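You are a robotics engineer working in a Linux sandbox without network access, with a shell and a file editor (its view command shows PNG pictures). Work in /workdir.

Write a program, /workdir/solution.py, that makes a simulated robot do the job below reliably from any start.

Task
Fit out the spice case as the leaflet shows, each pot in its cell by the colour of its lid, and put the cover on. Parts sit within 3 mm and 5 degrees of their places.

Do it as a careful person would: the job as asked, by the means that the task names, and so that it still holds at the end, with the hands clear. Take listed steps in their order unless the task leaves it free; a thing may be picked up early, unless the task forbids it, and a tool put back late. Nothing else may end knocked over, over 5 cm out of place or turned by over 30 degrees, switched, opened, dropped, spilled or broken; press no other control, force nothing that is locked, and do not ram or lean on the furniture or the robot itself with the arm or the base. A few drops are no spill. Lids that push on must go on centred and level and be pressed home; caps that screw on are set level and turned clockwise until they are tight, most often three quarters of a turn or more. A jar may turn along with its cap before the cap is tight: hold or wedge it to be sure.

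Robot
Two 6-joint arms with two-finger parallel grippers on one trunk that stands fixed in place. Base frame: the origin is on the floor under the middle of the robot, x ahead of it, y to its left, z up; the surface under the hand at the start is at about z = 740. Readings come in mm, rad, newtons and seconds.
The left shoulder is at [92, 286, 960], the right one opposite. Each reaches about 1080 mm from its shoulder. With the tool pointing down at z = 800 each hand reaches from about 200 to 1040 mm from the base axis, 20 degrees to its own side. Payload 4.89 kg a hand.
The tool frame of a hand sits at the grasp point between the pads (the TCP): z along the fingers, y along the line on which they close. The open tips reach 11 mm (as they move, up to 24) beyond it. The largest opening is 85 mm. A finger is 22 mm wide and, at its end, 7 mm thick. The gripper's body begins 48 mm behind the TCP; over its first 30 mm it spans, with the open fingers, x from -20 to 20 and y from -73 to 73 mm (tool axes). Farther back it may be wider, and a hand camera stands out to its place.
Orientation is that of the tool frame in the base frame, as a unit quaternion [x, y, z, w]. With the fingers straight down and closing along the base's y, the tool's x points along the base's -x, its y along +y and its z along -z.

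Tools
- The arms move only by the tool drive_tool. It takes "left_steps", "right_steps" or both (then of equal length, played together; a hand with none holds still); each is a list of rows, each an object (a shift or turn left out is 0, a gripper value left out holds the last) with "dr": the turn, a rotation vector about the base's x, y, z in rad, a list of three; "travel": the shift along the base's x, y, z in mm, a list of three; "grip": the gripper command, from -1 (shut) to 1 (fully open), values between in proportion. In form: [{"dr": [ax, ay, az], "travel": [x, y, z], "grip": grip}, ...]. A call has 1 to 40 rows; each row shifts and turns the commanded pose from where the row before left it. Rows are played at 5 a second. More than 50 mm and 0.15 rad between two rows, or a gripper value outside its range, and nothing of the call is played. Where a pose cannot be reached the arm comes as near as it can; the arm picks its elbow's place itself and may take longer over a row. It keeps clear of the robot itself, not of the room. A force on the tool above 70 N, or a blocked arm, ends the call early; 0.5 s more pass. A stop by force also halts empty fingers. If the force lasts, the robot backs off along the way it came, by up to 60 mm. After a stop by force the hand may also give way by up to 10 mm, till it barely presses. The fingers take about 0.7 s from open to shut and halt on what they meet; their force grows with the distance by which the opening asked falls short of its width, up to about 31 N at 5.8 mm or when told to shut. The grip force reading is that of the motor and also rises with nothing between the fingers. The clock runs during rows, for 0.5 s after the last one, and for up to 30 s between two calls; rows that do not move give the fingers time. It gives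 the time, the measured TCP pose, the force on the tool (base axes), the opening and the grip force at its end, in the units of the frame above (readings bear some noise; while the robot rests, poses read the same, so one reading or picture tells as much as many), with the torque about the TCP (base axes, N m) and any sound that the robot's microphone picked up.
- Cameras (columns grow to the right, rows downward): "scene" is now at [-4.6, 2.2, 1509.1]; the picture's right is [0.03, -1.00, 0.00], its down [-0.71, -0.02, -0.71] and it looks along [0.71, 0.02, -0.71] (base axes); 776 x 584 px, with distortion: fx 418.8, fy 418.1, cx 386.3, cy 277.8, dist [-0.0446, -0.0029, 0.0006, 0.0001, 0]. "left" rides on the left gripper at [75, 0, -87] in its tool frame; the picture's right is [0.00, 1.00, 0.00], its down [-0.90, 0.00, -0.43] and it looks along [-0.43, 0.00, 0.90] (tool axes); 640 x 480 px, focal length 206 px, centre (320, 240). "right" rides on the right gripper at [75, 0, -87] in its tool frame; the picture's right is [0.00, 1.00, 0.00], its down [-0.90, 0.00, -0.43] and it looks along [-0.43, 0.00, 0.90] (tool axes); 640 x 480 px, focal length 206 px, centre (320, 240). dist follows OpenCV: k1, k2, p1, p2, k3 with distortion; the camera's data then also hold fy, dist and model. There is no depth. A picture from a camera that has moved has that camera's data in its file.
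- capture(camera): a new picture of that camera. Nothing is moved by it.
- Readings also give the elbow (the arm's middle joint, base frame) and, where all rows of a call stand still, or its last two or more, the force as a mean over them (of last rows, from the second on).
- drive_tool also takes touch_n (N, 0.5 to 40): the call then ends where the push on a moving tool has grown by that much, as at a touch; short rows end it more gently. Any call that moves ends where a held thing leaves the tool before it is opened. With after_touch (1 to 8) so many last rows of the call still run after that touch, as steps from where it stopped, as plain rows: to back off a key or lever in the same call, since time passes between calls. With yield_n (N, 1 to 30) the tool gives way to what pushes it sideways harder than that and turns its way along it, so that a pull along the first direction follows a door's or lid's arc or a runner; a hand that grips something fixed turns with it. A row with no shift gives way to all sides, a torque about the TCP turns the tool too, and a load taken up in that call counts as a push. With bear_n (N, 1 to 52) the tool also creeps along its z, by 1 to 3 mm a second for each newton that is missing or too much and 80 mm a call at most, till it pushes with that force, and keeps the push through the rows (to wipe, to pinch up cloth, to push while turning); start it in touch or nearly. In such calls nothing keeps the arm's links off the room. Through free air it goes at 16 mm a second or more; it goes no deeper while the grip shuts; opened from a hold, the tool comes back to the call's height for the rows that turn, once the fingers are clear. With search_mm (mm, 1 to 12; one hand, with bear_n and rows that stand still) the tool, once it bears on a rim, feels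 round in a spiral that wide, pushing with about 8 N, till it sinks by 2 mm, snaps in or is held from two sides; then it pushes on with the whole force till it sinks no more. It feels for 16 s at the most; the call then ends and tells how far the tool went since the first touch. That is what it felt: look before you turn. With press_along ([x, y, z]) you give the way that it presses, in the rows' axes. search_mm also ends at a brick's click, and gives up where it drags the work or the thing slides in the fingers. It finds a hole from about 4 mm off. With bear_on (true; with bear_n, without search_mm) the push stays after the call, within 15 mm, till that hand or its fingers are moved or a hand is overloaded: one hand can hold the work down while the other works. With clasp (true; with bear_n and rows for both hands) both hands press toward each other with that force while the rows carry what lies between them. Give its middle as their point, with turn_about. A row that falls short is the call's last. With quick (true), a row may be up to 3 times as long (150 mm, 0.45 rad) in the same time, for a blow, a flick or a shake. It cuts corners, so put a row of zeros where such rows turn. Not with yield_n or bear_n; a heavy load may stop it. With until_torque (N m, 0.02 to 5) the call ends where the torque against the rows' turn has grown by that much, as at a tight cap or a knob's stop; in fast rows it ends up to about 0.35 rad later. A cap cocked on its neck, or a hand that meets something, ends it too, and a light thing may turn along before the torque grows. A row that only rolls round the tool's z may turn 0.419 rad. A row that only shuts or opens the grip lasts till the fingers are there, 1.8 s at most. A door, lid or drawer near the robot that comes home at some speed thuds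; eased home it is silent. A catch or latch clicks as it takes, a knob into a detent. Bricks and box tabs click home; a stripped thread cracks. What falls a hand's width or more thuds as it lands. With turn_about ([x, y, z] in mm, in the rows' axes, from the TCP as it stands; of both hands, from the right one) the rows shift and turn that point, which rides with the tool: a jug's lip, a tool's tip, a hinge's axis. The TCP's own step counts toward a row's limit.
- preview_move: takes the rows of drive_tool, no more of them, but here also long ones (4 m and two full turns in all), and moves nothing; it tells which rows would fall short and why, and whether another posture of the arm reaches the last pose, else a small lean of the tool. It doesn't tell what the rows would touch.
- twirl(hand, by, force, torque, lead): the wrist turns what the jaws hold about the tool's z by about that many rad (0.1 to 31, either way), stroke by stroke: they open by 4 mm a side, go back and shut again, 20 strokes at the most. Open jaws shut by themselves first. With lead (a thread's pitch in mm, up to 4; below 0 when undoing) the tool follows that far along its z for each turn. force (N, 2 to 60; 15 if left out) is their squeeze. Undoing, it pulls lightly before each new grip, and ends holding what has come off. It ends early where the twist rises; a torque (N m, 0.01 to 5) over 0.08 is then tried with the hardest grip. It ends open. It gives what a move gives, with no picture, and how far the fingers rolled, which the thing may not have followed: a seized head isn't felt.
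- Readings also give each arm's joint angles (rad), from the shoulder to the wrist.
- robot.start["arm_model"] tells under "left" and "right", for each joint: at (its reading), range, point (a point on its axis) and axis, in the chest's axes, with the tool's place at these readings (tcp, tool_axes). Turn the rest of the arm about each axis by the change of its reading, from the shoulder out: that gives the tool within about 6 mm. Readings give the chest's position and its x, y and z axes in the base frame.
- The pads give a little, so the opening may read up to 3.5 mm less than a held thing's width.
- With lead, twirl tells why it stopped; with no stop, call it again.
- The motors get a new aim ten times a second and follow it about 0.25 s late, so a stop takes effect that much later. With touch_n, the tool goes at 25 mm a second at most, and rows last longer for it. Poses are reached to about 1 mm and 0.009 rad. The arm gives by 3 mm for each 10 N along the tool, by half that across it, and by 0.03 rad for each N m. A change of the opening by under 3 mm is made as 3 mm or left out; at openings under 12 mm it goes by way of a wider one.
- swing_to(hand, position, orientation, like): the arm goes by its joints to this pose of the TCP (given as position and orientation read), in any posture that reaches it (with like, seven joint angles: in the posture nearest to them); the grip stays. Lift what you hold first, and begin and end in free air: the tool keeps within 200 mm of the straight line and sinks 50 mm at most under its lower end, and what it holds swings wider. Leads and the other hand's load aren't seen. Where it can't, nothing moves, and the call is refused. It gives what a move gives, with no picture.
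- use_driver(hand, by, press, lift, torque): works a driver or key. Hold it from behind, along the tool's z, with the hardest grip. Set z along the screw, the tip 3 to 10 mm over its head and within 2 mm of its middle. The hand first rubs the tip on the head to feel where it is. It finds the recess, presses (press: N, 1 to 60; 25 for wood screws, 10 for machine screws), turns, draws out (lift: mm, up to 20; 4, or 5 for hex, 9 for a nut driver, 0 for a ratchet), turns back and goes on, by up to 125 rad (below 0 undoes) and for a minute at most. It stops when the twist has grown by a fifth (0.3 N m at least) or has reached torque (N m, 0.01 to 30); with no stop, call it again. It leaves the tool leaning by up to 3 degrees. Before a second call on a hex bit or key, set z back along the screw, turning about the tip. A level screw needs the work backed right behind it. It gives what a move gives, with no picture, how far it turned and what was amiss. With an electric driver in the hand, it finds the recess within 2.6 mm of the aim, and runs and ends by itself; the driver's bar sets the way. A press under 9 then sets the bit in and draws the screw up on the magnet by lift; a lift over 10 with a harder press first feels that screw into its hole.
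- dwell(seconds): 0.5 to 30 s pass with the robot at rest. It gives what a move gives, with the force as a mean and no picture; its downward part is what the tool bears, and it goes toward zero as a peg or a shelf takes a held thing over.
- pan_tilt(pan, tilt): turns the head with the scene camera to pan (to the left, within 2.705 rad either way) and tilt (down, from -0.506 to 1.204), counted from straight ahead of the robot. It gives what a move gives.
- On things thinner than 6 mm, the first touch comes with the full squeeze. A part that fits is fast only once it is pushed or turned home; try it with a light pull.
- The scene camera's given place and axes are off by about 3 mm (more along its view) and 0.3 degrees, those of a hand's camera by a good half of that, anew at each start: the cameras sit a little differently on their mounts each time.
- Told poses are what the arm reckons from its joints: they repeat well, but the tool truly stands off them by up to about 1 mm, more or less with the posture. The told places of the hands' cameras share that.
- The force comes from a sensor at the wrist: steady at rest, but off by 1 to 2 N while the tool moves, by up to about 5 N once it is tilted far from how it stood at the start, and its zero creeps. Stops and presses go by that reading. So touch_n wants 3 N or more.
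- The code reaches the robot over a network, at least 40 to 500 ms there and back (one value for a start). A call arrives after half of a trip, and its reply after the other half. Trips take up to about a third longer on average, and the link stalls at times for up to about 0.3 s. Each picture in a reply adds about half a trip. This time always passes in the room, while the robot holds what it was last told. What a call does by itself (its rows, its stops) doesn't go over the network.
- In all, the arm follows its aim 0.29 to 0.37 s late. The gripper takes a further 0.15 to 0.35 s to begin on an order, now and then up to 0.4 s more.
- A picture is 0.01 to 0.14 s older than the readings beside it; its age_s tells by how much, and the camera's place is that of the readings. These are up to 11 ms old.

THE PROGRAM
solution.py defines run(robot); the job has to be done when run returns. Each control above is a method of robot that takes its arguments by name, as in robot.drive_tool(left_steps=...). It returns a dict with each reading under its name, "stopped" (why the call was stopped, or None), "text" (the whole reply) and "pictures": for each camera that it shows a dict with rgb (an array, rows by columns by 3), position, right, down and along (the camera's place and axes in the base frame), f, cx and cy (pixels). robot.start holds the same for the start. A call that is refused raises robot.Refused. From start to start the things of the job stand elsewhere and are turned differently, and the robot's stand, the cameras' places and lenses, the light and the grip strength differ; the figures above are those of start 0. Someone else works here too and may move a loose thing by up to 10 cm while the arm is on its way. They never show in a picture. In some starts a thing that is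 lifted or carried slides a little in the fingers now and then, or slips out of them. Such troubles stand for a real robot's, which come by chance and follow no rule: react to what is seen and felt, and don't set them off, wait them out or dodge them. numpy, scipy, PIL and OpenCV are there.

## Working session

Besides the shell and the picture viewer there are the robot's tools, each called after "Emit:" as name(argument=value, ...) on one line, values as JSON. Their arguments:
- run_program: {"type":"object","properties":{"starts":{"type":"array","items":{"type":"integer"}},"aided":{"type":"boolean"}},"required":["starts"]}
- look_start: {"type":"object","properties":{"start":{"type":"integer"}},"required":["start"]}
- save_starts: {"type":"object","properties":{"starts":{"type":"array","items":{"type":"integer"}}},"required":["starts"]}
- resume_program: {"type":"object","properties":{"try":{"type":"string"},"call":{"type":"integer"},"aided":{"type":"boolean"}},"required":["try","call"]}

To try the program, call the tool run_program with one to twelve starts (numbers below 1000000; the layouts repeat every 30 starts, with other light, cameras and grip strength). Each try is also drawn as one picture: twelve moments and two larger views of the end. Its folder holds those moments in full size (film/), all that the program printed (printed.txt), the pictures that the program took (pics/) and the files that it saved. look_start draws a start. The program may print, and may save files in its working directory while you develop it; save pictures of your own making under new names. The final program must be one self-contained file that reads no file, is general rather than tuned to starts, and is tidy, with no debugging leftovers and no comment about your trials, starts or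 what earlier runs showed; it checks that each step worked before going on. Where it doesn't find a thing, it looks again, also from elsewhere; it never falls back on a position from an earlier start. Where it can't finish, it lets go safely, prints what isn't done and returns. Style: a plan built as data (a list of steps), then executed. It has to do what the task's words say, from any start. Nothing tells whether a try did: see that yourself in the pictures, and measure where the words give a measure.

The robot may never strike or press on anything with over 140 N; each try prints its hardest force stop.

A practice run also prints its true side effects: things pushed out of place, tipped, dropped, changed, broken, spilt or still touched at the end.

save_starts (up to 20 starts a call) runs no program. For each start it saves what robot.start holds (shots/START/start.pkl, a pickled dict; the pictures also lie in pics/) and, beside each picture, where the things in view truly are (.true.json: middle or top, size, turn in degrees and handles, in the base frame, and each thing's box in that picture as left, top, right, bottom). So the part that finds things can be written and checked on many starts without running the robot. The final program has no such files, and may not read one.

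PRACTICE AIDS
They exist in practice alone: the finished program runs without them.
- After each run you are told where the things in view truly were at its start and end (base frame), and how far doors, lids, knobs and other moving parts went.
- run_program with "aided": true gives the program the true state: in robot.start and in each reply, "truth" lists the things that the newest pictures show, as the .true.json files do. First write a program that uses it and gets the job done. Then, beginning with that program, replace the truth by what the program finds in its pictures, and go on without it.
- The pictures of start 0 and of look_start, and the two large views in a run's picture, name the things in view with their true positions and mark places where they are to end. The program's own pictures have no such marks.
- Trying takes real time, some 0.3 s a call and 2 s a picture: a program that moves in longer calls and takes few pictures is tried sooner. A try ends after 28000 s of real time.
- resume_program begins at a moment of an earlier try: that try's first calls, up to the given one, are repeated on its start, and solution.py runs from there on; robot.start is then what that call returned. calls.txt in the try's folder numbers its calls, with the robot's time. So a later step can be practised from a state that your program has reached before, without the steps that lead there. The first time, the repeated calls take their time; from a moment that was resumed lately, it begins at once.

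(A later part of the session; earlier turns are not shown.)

```bash
cd /workdir && python3 sum.py 37 | grep -v '^   \.\.$' | cut -c1-260 | head -150
```

```text
== 037_start49
c335 blue pot  R
  c342 TEXT test drop at (801.81 -116.16 835.57 | 38.17 0.0 -0.1)  
  c Trouble with the blue pot: test drop.  
  c345 TRUTH juniper pot [ 718. -101.  805.] -93.0 tilt 94  
  c364 STRAYS blue pot [ 802. -116.]  []  
  c370 STRAYS blue pot [ 719. -100.] 0.52 (748.51 -89.09 804.91 | 11.61 89.3 168.4) [0.52, 0.52, 0.35]  
  c370 FALLEN blue pot (718.44 -102.05 783.51 | -156.78 0.7 0.1) None  
c370 blue pot  R(tilt -30,0) relay gap2.2 R gap0.0 seat[0.9 -0.2 0.2|-0.0 0.1 s0.63]
c448 brown pot  R
  c455 TEXT ['heard: thud']  
  c455 TEXT test drop at (658.59 -14.43 835.86 | 34.08 0.3 -0.0)  
  c Trouble with the brown pot: test drop.  
  c458 TRUTH clove pot [596.  15. 773.] -165.0 tilt 0  
c471 brown pot  L gap0.2 seat[-0.4 0.2 0.7|-0.1 0.1 s0.62]
c490 black pot  L
  c500 TEXT test drop at (747.64 -111.80 796.54 | -51.80 -0.0 -0.1)  
  c Trouble with the black pot: test drop.  
  c522 STRAYS black pot [ 748. -112.]  []  
  c522 black pot None [0.09]  
c522 black pot 
  c Trouble with the black pot: no black pot is in sight.  
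  c544 STRAYS black pot [ 748. -112.] 0.12 (767.80 -143.50 714.47 | 126.72 46.2 -0.5) [0.1]  
  c544 black pot None [0.09]  
c544 black pot 
  c Trouble with the black pot: no black pot is in sight.  
  c566 STRAYS black pot [ 748. -112.] 0.10 (764.88 -110.69 709.48 | 173.31 22.4 0.3) []  
  c566 black pot None [0.09]  
c566 black pot 
  c Trouble with the black pot: no black pot is in sight.  
  c588 STRAYS black pot [ 748. -112.] 0.11 (772.68 -141.25 714.92 | 133.45 47.4 -0.9) []  
  c588 black pot None [0.09]  
  c SKIPPED black pot  
c588 grey pot  R
  c595 TEXT test drop at (721.09 -103.52 835.71 | 39.77 0.1 0.0)  
  c Trouble with the grey pot: test drop.  
  c617 STRAYS black pot [ 748. -112.] 0.11 (772.72 -133.39 707.88 | 140.32 43.4 0.5) []  
  c624 STRAYS black pot [802.  13.]  []  
  c631 STRAYS grey pot [ 721. -104.] 0.23 (835.72 44.64 768.57 | -128.39 89.7 8.4) [0.11, 0.1]  
  c638 STRAYS grey pot [812.  22.] 0.66 (836.51 45.90 760.39 | -128.37 86.5 8.4) [0.66, 0.66, 0.65, 0.45]  
  c638 black pot None [0.09]  
  c638 FALLEN grey pot (812.54 23.36 740.00 | -136.76 0.0 0.0) None  
c638 grey pot  L relay gap0.2
  c657 STRAYS grey pot [632.  52.] 0.46 (631.39 85.37 762.61 | -89.65 88.9 -0.3) [0.24, 0.24, 0.23, 0.23]  
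c688 white pot  R
  c695 TEXT test drop at (737.17 -216.32 835.77 | 37.92 -0.0 -0.3)  
  c Trouble with the white pot: test drop.  
  c717 STRAYS black pot [ 748. -112.] 0.23 (743.28 -103.21 748.70 | -57.19 10.1 -0.1) []  
  c723 STRAYS white pot [ 737. -216.] 0.94 (738.16 -194.96 780.57 | -97.46 55.6 -0.5) [0.93, 0.9, 0.88, 0.37]  
  c723 FALLEN black pot (757.67 -125.40 777.52 | -56.50 -79.9 -0.7) None  
  c723 FALLEN white pot (733.35 -233.76 781.87 | -96.89 -34.4 -0.3) None  
c723 white pot  R(tilt -30,0) relay c731 held[3.2 -0.2 -3.2|-0.0 -6.6] gap-1.4 R c745 held[-3.6 0.0 1.3|-0.0 2.1] gap2.5 c755 held[3.3 0.1 -1.4|-0.0 -2.0]
  c758 TRUTH saffron pot [ 855. -122.  781.] 147.0 tilt 0  
c758 tube  R c770 held[-1.6 -0.2 0.3|-0.3 4.7] gap-2.2 seat[-1.0 0.8 2.7|2.1 -0.0 s0.85]
c782 cover  R c790 held[-4.1 -0.4 0.8|0.0 2.7] gap0.7 seat[-1.5 -0.5 -0.6|0.3 0.1 s0.83]
  c The case is fitted out and covered.  
  c802 END real 2140 cpu 377 seated 19 [c802 p236 t1840] EN
== 037_start60
c248 yellow pot  L
  c255 TEXT test drop at (705.88 52.74 836.57 | -32.05 -0.1 0.1)  
  c Trouble with the yellow pot: test drop.  
  c258 TRUTH turmeric pot [639. 187. 761.] 60.0 tilt 90  
  c277 STRAYS yellow pot [706.  53.]  []  
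  c283 STRAYS yellow pot [640. 187.] 0.54 (669.96 171.11 767.91 | -29.03 81.3 179.0) [0.54, 0.53, 0.22, 0.13]  
  c283 FALLEN yellow pot (643.93 184.92 742.19 | 151.95 8.6 0.1) None  
c283 yellow pot  L relay gap5.1
  c Trouble with the yellow pot: something is in the way where the yellow pot was to stand.  
   .. relay gap5.0 relay gap4.2
  c308 TRUTH turmeric pot [ 587. -290.  761.] 90.0 tilt 90  
  c327 STRAYS yellow pot [ 591. -290.] 0.90 (622.25 -289.41 762.79 | -0.67 87.0 179.4) [0.83, 0.81, 0.8, 0.28]  
  c327 FALLEN yellow pot (589.32 -289.34 740.00 | 179.88 0.0 0.0) None  
c412 purple pot  L
  c420 TEXT ['heard: thud']  
  c420 TEXT test drop at (730.99 111.91 835.69 | -32.27 0.3 -0.1)  
  c Trouble with the purple pot: test drop.  
  c423 TRUTH sumac pot [774. 179. 761.] 64.0 tilt 90  
  c442 STRAYS purple pot [731. 112.] 0.88 (742.20 190.28 764.69 | 168.23 85.2 -168.2) [0.86, 0.84, 0.83, 0.76]  
  c448 STRAYS purple pot [771. 177.] 0.95 (743.11 192.06 762.06 | 137.32 89.1 162.7) [0.93, 0.93, 0.92, 0.9]  
  c448 FALLEN purple pot (772.92 177.92 740.00 | -25.37 0.0 0.0) None  
c448 purple pot  L relay gap0.1
  c464 TRUTH sumac pot [ 711. -145.  761.] 0.0 tilt 90  
  c468 STRAYS purple pot [ 703. -145.] 0.91 (712.98 -112.94 754.45 | -89.27 83.9 2.3) [0.91, 0.9, 0.89, 0.29]  
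   .. R(tilt 45,0) relay c476 held[2.6 1.4 0.2|0.0 0.0] gap2.2 R
  c484 TRUTH sumac pot [ 695. -134.  773.] 138.0 tilt 0  
   .. MOVED R gap-0.2 seat[0.8 0.1 0.5|0.0 -0.0 s0.69]
c502 pink pot  L
  c510 TEXT ['heard: thud']  
  c510 TEXT test drop at (688.13 271.91 835.70 | -13.10 -0.2 0.1)  
  c Trouble with the pink pot: test drop.  
  c513 TRUTH mace pot [683. 340. 773.] -138.0 tilt 0  
c542 brown pot  L
  c549 TEXT test drop at (847.71 62.27 835.37 | -46.67 0.2 -0.2)  
  c Trouble with the brown pot: test drop.  
  c552 TRUTH clove pot [803. 196. 773.] 74.0 tilt 180  
  c571 STRAYS brown pot [848.  62.]  []  
  c577 STRAYS brown pot [998.  94.]  []  
  c583 STRAYS brown pot [925. 350.] 0.19 (949.16 258.17 775.82 | -4.24 74.0 -177.3) [0.17, 0.13, 0.13, 0.12]  
  c589 STRAYS brown pot [923. 262.] 0.30 (806.02 275.01 755.97 | 1.67 86.9 8.1) [0.18, 0.15, 0.14, 0.14]  
  c595 STRAYS brown pot [840. 271.] 0.31 (918.78 258.27 771.17 | -8.47 76.7 -179.3) [0.31, 0.25, 0.17, 0.16]  
  c602 STRAYS brown pot [ 605. -214.] 0.20 (574.51 -210.97 751.99 | -19.16 87.2 -14.7) [0.11]  
  c602 FALLEN brown pot (608.35 -213.85 732.58 | -4.43 -2.7 -0.7) None  
c602 brown pot  R
  c614 STRAYS brown pot [ 607. -215.] 0.21 (574.69 -211.34 752.45 | -21.65 87.5 -17.3) [0.13, 0.13, 0.12, 0.11]  
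  c621 STRAYS brown pot [925. 350.] 0.21 (949.40 256.69 774.84 | -11.23 74.1 176.7) [0.19, 0.17, 0.14, 0.14]  
  c627 STRAYS brown pot [924. 260.] 0.29 (806.40 275.93 755.96 | -3.60 86.1 3.8) [0.18, 0.14, 0.14, 0.13]  
  c633 STRAYS brown pot [840. 272.] 0.30 (808.37 274.89 747.76 | -8.37 78.9 -0.2) [0.28, 0.28, 0.28, 0.17]  
   .. L
  c645 STRAYS brown pot [842. 271.] 0.38 (808.79 274.02 747.78 | -4.60 79.3 2.2) [0.37, 0.37, 0.37, 0.33]  
   .. L(tilt 25,0)
  c657 STRAYS brown pot [847. 270.] 0.32 (919.40 259.88 769.86 | -7.73 78.7 -179.7) [0.31, 0.3, 0.15, 0.15]  
   .. L
  c669 STRAYS brown pot [891. 266.] 0.28 (807.24 276.39 754.58 | -4.15 86.0 4.1) [0.28, 0.28, 0.27, 0.19]  
   .. L
  c Trouble with the brown pot: no brown pot is in sight.  
  c693 STRAYS brown pot [838. 272.] 0.34 (918.95 259.55 771.23 | -9.23 76.3 179.2) [0.21, 0.17, 0.17, 0.16]  
  c699 STRAYS brown pot [892. 263.] 0.26 (919.47 261.25 766.73 | -3.72 82.5 -176.3) [0.2, 0.16, 0.16, 0.12]  
  c705 STRAYS brown pot [877. 345.] 0.33 (807.80 274.16 750.60 | -2.64 81.9 2.6) [0.26, 0.24, 0.18, 0.17]  
  c711 STRAYS brown pot [930. 337.] 0.14 (899.05 342.19 710.02 | 6.13 17.7 0.2) [0.14, 0.14, 0.13, 0.13]  
  c717 STRAYS brown pot [801. 233.] 0.32 (812.67 275.20 738.36 | -11.27 71.5 -1.9) [0.32, 0.28, 0.27, 0.12]  
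  c724 STRAYS brown pot [1049.  -98.] 0.20 (963.56 -93.20 767.10 | 0.01 58.1 -0.3) []  
  c724 FALLEN brown pot (887.23 265.48 740.00 | 172.53 0.0 0.0) None  
c724 brown pot  L
  c737 STRAYS brown pot [887. 266.] 0.31 (806.79 276.50 756.67 | -18.97 86.7 -11.0) [0.23, 0.14, 0.14, 0.13]  
   .. L
  c Trouble with the brown pot: no brown pot is in sight.  
  c761 STRAYS brown pot [834. 272.] 0.34 (809.66 275.58 745.94 | -12.20 76.9 -3.6) [0.3, 0.3, 0.22, 0.17]  
  c761 FALLEN brown pot (846.09 269.80 732.92 | -8.55 -13.0 -0.8) None  
c761 brown pot  L(tilt 25,0)
  c773 STRAYS brown pot [848. 270.] 0.30 (919.48 262.66 770.12 | -2.70 78.4 -177.3) [0.29, 0.18, 0.16, 0.13]  
   .. L
  c785 STRAYS brown pot [892. 266.] 0.29 (807.14 273.61 754.10 | -17.68 85.6 -12.3) [0.25, 0.21, 0.17, 0.17]  
  c791 STRAYS brown pot [841. 270.] 0.32 (809.30 274.74 748.26 | -8.72 78.2 -1.3) [0.3, 0.29, 0.28, 0.28]  
   .. L(tilt 25,0)
  c803 STRAYS brown pot [845. 271.] 0.34 (809.70 274.71 749.72 | -4.67 80.4 2.2) [0.33, 0.32, 0.32, 0.19]  
   .. L
  c815 STRAYS brown pot [844. 271.] 0.30 (920.01 260.00 776.31 | -10.86 72.6 177.8) [0.29, 0.29, 0.29, 0.23]  
  c821 STRAYS brown pot [895. 263.] 0.29 (806.86 276.00 756.64 | -6.32 87.4 1.5) [0.18, 0.17, 0.16, 0.12]  
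  c827 STRAYS brown pot [929. 345.] 0.15 (907.43 297.96 757.71 | 84.98 81.6 5.0) [0.13, 0.13, 0.12, 0.12]  
  c833 STRAYS brown pot [635.  14.]  []  
  c840 STRAYS brown pot [ 624. -216.] 0.23 (573.81 -211.59 756.98 | 90.23 89.2 94.6) [0.22]  
  c847 STRAYS brown pot [1000.   94.]  []  
   .. R(tilt 43,-21)
  c860 STRAYS brown pot [ 607. -212.] 0.21 (574.26 -211.27 754.26 | -25.42 87.7 -21.3) []  
  c867 STRAYS brown pot [635.  14.]  []  
  c873 STRAYS brown pot [1000.   94.]  []  
   .. R
  c886 STRAYS brown pot [ 605. -215.] 0.21 (574.54 -210.64 752.48 | -18.20 87.1 -13.7) [0.2, 0.14, 0.13, 0.13]  
  c893 STRAYS brown pot [635.  14.]  []  
  c899 STRAYS brown pot [1000.   94.]  []  
   .. RTraceback (most recent call last):
  File "/workdir/sum.py", line 36, in <module>
    flush(); print('  c'+c,t[:260], 'seated %d'%ok if t.startswith('END') else '', l[:20] if t.startswith('END') else ''); cur=k
             ~~~~~^^^^^^^^^^^^^^^^^^^^^^^^^^^^^^^^^^^^^^^^^^^^^^^^^^^^^^^^^^^^^^^^^^^^^^^^^^^^^^^^^^^^^^^^^^^^^^^^^^^^^^^
BrokenPipeError: [Errno 32] Broken pipe
```

```bash
cd /workdir && for s in 61 62 63 64; do python3 sum.py 37:$s | grep -v '^   \.\.$' | grep -v STRAYS | cut -c1-200 | head -60; done; python3 sum.py 37:60 | tail -22 | grep -v STRAYS | cut -c1-200
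```

```text
== 037_start61
c271 green pot  R
  c278 TEXT test drop at (581.60 101.42 836.33 | 46.77 -0.1 0.2)  
  c Trouble with the green pot: test drop.  
  c281 TRUTH cardamom pot [552. 113. 761.] 12.0 tilt 90  
  c300 FALLEN green pot (552.18 113.75 740.00 | -78.21 0.0 0.0) None  
c300 green pot  L relay gap-0.1
  c316 TRUTH cardamom pot [ 523. -281.  761.] -180.0 tilt 90  
   .. R relay gap0.5
  c336 TRUTH cardamom pot [783.  20. 761.] -90.0 tilt 90  
   .. L relay gap0.4
  c356 TRUTH cardamom pot [ 518. -281.  761.] -180.0 tilt 90  
   .. R relay gap0.3
   .. L relay gap0.1
   .. R relay gap0.3
   .. L relay gap0.1
   .. L(tilt -30,0) relay
  c452 TEXT ['the left forearm leant on something, up to 77 N', 'hardest press of base, trunk or arm so far: 77 N', 'stops so far: 1', 'stopped in row 5 (left hand): the arm was blocked (forearm on so
   .. relay
  c453 TEXT ['hardest press of base, trunk or arm so far: 77 N', 'stops so far: 1']  
  c454 TEXT ['hardest press of base, trunk or arm so far: 77 N', 'stops so far: 1']  
   .. relay
  c455 TEXT ['hardest press of base, trunk or arm so far: 77 N', 'stops so far: 1']  
  c457 TEXT ['hardest press of base, trunk or arm so far: 77 N', 'stops so far: 1']  
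  c458 TEXT ['hardest press of base, trunk or arm so far: 77 N', 'stops so far: 1']  
  c459 TEXT ['hardest press of base, trunk or arm so far: 77 N', 'stops so far: 1']  
   .. gap-0.2
  c460 TEXT ['hardest press of base, trunk or arm so far: 77 N', 'stops so far: 1']  
  c461 TEXT ['hardest press of base, trunk or arm so far: 77 N', 'stops so far: 1']  
  c462 TEXT ['hardest press of base, trunk or arm so far: 77 N', 'stops so far: 1']  
   .. R
  c463 TEXT ['hardest press of base, trunk or arm so far: 77 N', 'stops so far: 1']  
  c465 TEXT ['hardest press of base, trunk or arm so far: 77 N', 'stops so far: 1']  
  c466 TEXT ['hardest press of base, trunk or arm so far: 77 N', 'stops so far: 1']  
  c467 TEXT ['hardest press of base, trunk or arm so far: 77 N', 'stops so far: 1']  
  c468 TEXT ['hardest press of base, trunk or arm so far: 77 N', 'stops so far: 1']  
  c469 TEXT ['hardest press of base, trunk or arm so far: 77 N', 'stops so far: 1']  
  c471 TEXT ['hardest press of base, trunk or arm so far: 77 N', 'stops so far: 1']  
  c472 TEXT ['hardest press of base, trunk or arm so far: 77 N', 'stops so far: 1']  
  c474 TEXT ['hardest press of base, trunk or arm so far: 77 N', 'stops so far: 1']  
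  c475 TEXT ['hardest press of base, trunk or arm so far: 77 N', 'stops so far: 1']  
  c476 TEXT ['hardest press of base, trunk or arm so far: 77 N', 'stops so far: 1']  
   .. gap0.5
  c477 TEXT ['hardest press of base, trunk or arm so far: 77 N', 'stops so far: 1']  
  c478 TEXT ['hardest press of base, trunk or arm so far: 77 N', 'stops so far: 1']  
c479 teal pot  L
  c480 TEXT ['hardest press of base, trunk or arm so far: 77 N', 'stops so far: 1']  
  c481 TEXT ['hardest press of base, trunk or arm so far: 77 N', 'stops so far: 1']  
  c483 TEXT ['hardest press of base, trunk or arm so far: 77 N', 'stops so far: 1']  
  c484 TEXT ['hardest press of base, trunk or arm so far: 77 N', 'stops so far: 1']  
  c485 TEXT ['hardest press of base, trunk or arm so far: 77 N', 'stops so far: 1']  
  c486 TEXT ['hardest press of base, trunk or arm so far: 77 N', 'stops so far: 1']  
  c487 TEXT ['hardest press of base, trunk or arm so far: 77 N', 'stops so far: 1']  
  c489 TEXT ['hardest press of base, trunk or arm so far: 77 N', 'stops so far: 1']  
  c490 TEXT ['hardest press of base, trunk or arm so far: 77 N', 'stops so far: 1']  
  c492 TEXT ['hardest press of base, trunk or arm so far: 77 N', 'stops so far: 1']  
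  c493 TEXT ['hardest press of base, trunk or arm so far: 77 N', 'stops so far: 1']  
  c494 TEXT ['hardest press of base, trunk or arm so far: 77 N', 'stops so far: 1']  
   .. gap0.1
  c495 TEXT ['hardest press of base, trunk or arm so far: 77 N', 'stops so far: 1']  
== 037_start62
c214 red pot  R
  c221 TEXT test drop at (670.11 -120.82 836.04 | 27.07 0.1 0.1)  
  c Trouble with the red pot: test drop.  
  c224 TRUTH paprika pot [678. -70. 799.] 174.0 tilt 49  
  c249 FALLEN red pot (691.72 -75.06 782.65 | -20.79 -42.9 0.5) None  
c280 orange pot  L
  c288 TEXT ['heard: thud']  
  c288 TEXT test drop at (699.96 263.49 836.07 | -10.55 -0.1 -0.1)  
  c Trouble with the orange pot: test drop.  
  c291 TRUTH saffron pot [710. 326. 773.] 28.0 tilt 0  
c321 yellow pot  R
  c329 TEXT test drop at (554.71 -65.88 836.71 | 25.18 0.2 0.2)  
  c Trouble with the yellow pot: test drop.  
  c332 TRUTH turmeric pot [519.  60. 761.] 68.0 tilt 90  
  c358 FALLEN yellow pot (520.46 60.52 740.00 | 159.41 0.0 0.0) None  
c358 yellow pot  L relay gap0.1
  c374 TRUTH turmeric pot [ 577. -246.  761.] 60.0 tilt 90  
c463 purple pot  R
  c470 TEXT test drop at (601.94 -94.77 835.54 | 24.24 0.2 0.5)  
  c Trouble with the purple pot: test drop.  
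  c473 TRUTH sumac pot [594. -53. 817.] -126.0 tilt 0  
  c498 FALLEN purple pot (612.70 -62.58 816.05 | -28.17 -89.7 0.2) None  
c529 pink pot  L
  c539 TEXT test drop at (553.30 -78.09 824.94 | -66.49 0.0 -0.2)  
  c Trouble with the pink pot: test drop.  
  c542 TRUTH mace pot [553. -78. 781.] 177.0 tilt 0  
  c561 FALLEN pink pot (533.62 -74.25 779.44 | 170.78 -89.2 -0.9) None  
c594 brown pot  R
  c601 TEXT test drop at (671.46 -45.70 836.09 | 27.77 0.1 -0.3)  
  c Trouble with the brown pot: test drop.  
  c604 TRUTH clove pot [728.  47. 761.] 91.0 tilt 90  
c617 brown pot  R(tilt -5,0)
  c Trouble with the brown pot: the brown pot is not where it was.  
  c654 FALLEN brown pot (728.71 47.07 740.00 | -178.55 0.0 0.0) None  
c654 brown pot  L relay gap-0.1
  c670 TRUTH clove pot [ 581. -250.  761.] 60.0 tilt 90  
   .. L(tilt -30,0) relay gap2.2 R gap0.3 seat[-1.5 0.5 2.7|-0.1 -0.0 s0.70]
c705 black pot  L
  c713 TEXT ['heard: thud']  
  c713 TEXT test drop at (643.79 125.55 835.88 | -33.35 -0.3 -0.0)  
  c Trouble with the black pot: test drop.  
  c735 FALLEN black pot (645.90 119.73 740.00 | -49.29 0.0 0.0) None  
c735 black pot  L(tilt 45,0) relay c743 held[5.3 -0.0 -0.2|-0.0 0.0] gap-0.4 R gap0.4 seat[0.1 -0.4 1.0|-0.1 -0.1 s0.66]
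c765 grey pot  R
  c772 TEXT ['heard: thud']  
  c772 TEXT test drop at (622.30 -46.46 835.82 | 24.13 0.2 -0.1)  
  c Trouble with the grey pot: test drop.  
  c794 FALLEN grey pot (622.36 -66.81 779.04 | -91.60 -87.0 0.9) None  
c825 white pot  R
  c835 TEXT test drop at (572.17 -27.07 806.06 | 23.90 -0.1 -0.1)  
  c Trouble with the white pot: test drop.  
  c857 FALLEN white pot (577.77 -44.60 779.32 | -72.64 -85.1 0.4) None  
c857 white pot 
  c solution.py:2149: UserWarning: Gimbal lock detected. Setting third angle to zero since it is not possible to uniquely determine all angles.  
  c   gen=show(*a,**k); next(gen)  
c912 cover  R gap0.2 seat[-1.4 0.2 -0.1|0.1 0.1 s0.91]
  c The case is fitted out and covered.  
  c929 END real 2248 cpu 262 seated 20 [c929 p264 t2123] EN
== 037_start63
c179 short divider  R
  c190 TEXT ['stopped in row 7 (right hand): the held thing left the tool; the commanded pose is now the measured one']  
  c Trouble with the short divider: the short divider slipped out of the fingers.  
  c191 TEXT ['heard: thud']  
  c194 TRUTH short divider [ 297. -348.    4.] -63.0 tilt 90  
c227 short divider 
  c Trouble with the short divider: the short divider is not where it was.  
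c256 short divider  L(tilt -5,0)
  c Trouble with the short divider: the fingers met something on their way.  
c296 short divider 
  c Trouble with the short divider: the short divider is not where it was.  
  c SKIPPED short divider  
  c Not done: short divider, short divider, short divider, red pot, orange pot, yellow pot, green pot, teal pot, blue pot, purple pot, pink pot, brown pot, black pot, grey pot, white pot, tube, cover 
  c323 END real 985 cpu 213 seated 3 [c323 p117 t806] END
== 037_start64
c144 short divider  R catch3- c170 held[3.5 -0.0 -2.3|-0.0 -3.7] gap0.4 seat[0.1 -0.2 0.5|-0.1 0.0 s1.00]
c341 blue pot  R
  c348 TEXT test drop at (732.49 -95.15 836.01 | -8.26 0.5 0.4)  
  c Trouble with the blue pot: test drop.  
  c351 TRUTH juniper pot [685.   6. 761.] 9.0 tilt 90  
  c377 FALLEN blue pot (684.93 4.15 740.00 | 98.88 0.0 0.0) None  
c442 brown pot  R
  c450 TEXT ['heard: thud']  
  c450 TEXT test drop at (689.18 -88.37 836.59 | 5.27 0.0 -0.3)  
  c Trouble with the brown pot: test drop.  
  c453 TRUTH clove pot [633. -41. 773.] 74.0 tilt 0  
c483 black pot  R(tilt -10,0)
  c490 TEXT ['heard: thud']  
  c490 TEXT test drop at (800.23 -6.86 836.71 | -1.70 -0.3 0.3)  
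  c Trouble with the black pot: test drop.  
  c512 FALLEN black pot (785.81 -8.04 737.44 | 84.38 5.8 -0.7) None  
c512 black pot 
  c512 TEXT drag left (785.74 -5.89 803.49 | -5.62 0.0 0.0) [ 4.41 44.78  0.  ]  
   .. L relay gap-0.1
   .. R relay gap0.1
   .. R(tilt 45,0)
   .. L relay gap-0.1
c633 grey pot  R
  c640 TEXT test drop at (790.57 -72.89 836.05 | 52.82 0.4 -0.1)  
  c Trouble with the grey pot: test drop.  
  c662 FALLEN grey pot (743.15 -58.01 799.57 | -90.73 -42.1 0.6) None  
c739 cover  R gap0.1 seat[-2.2 0.1 -0.5|-0.1 0.1 s0.86]
  c The case is fitted out and covered.  
  c757 END real 1779 cpu 147 seated 20 [c757 p197 t1715] EN
  c Trouble with the black pot: the black pot does not sit in the fingers as it should.  
   .. relay relay gap-11.7
  c1115 FALLEN black pot (690.41 -104.44 762.78 | 108.79 -88.7 -0.6) None  
  c SKIPPED black pot  
c1115 grey pot  L
  c1123 TEXT test drop at (760.68 59.80 835.70 | -50.41 0.1 -0.2)  
  c Trouble with the grey pot: test drop.  
  c1151 FALLEN grey pot (840.97 114.07 785.88 | -61.24 0.3 0.3) None  
c1151 grey pot  L relay gap1.7
c1202 white pot  L
  c Trouble with the white pot: the fingers met something on their way.  
c1231 white pot  L
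  c Trouble with the white pot: the fingers met something on their way.  
c1314 cover  R gap5.5 c1332 held[-2.8 1.0 2.8|-0.1 -0.1] gap0.6 seat[-0.3 -0.1 -0.3|-0.0 0.2 s0.84]
  c The case is fitted out and covered.  
  c1343 END real 3457 cpu 530 seated 18 [c1343 p439 t3392] E
```

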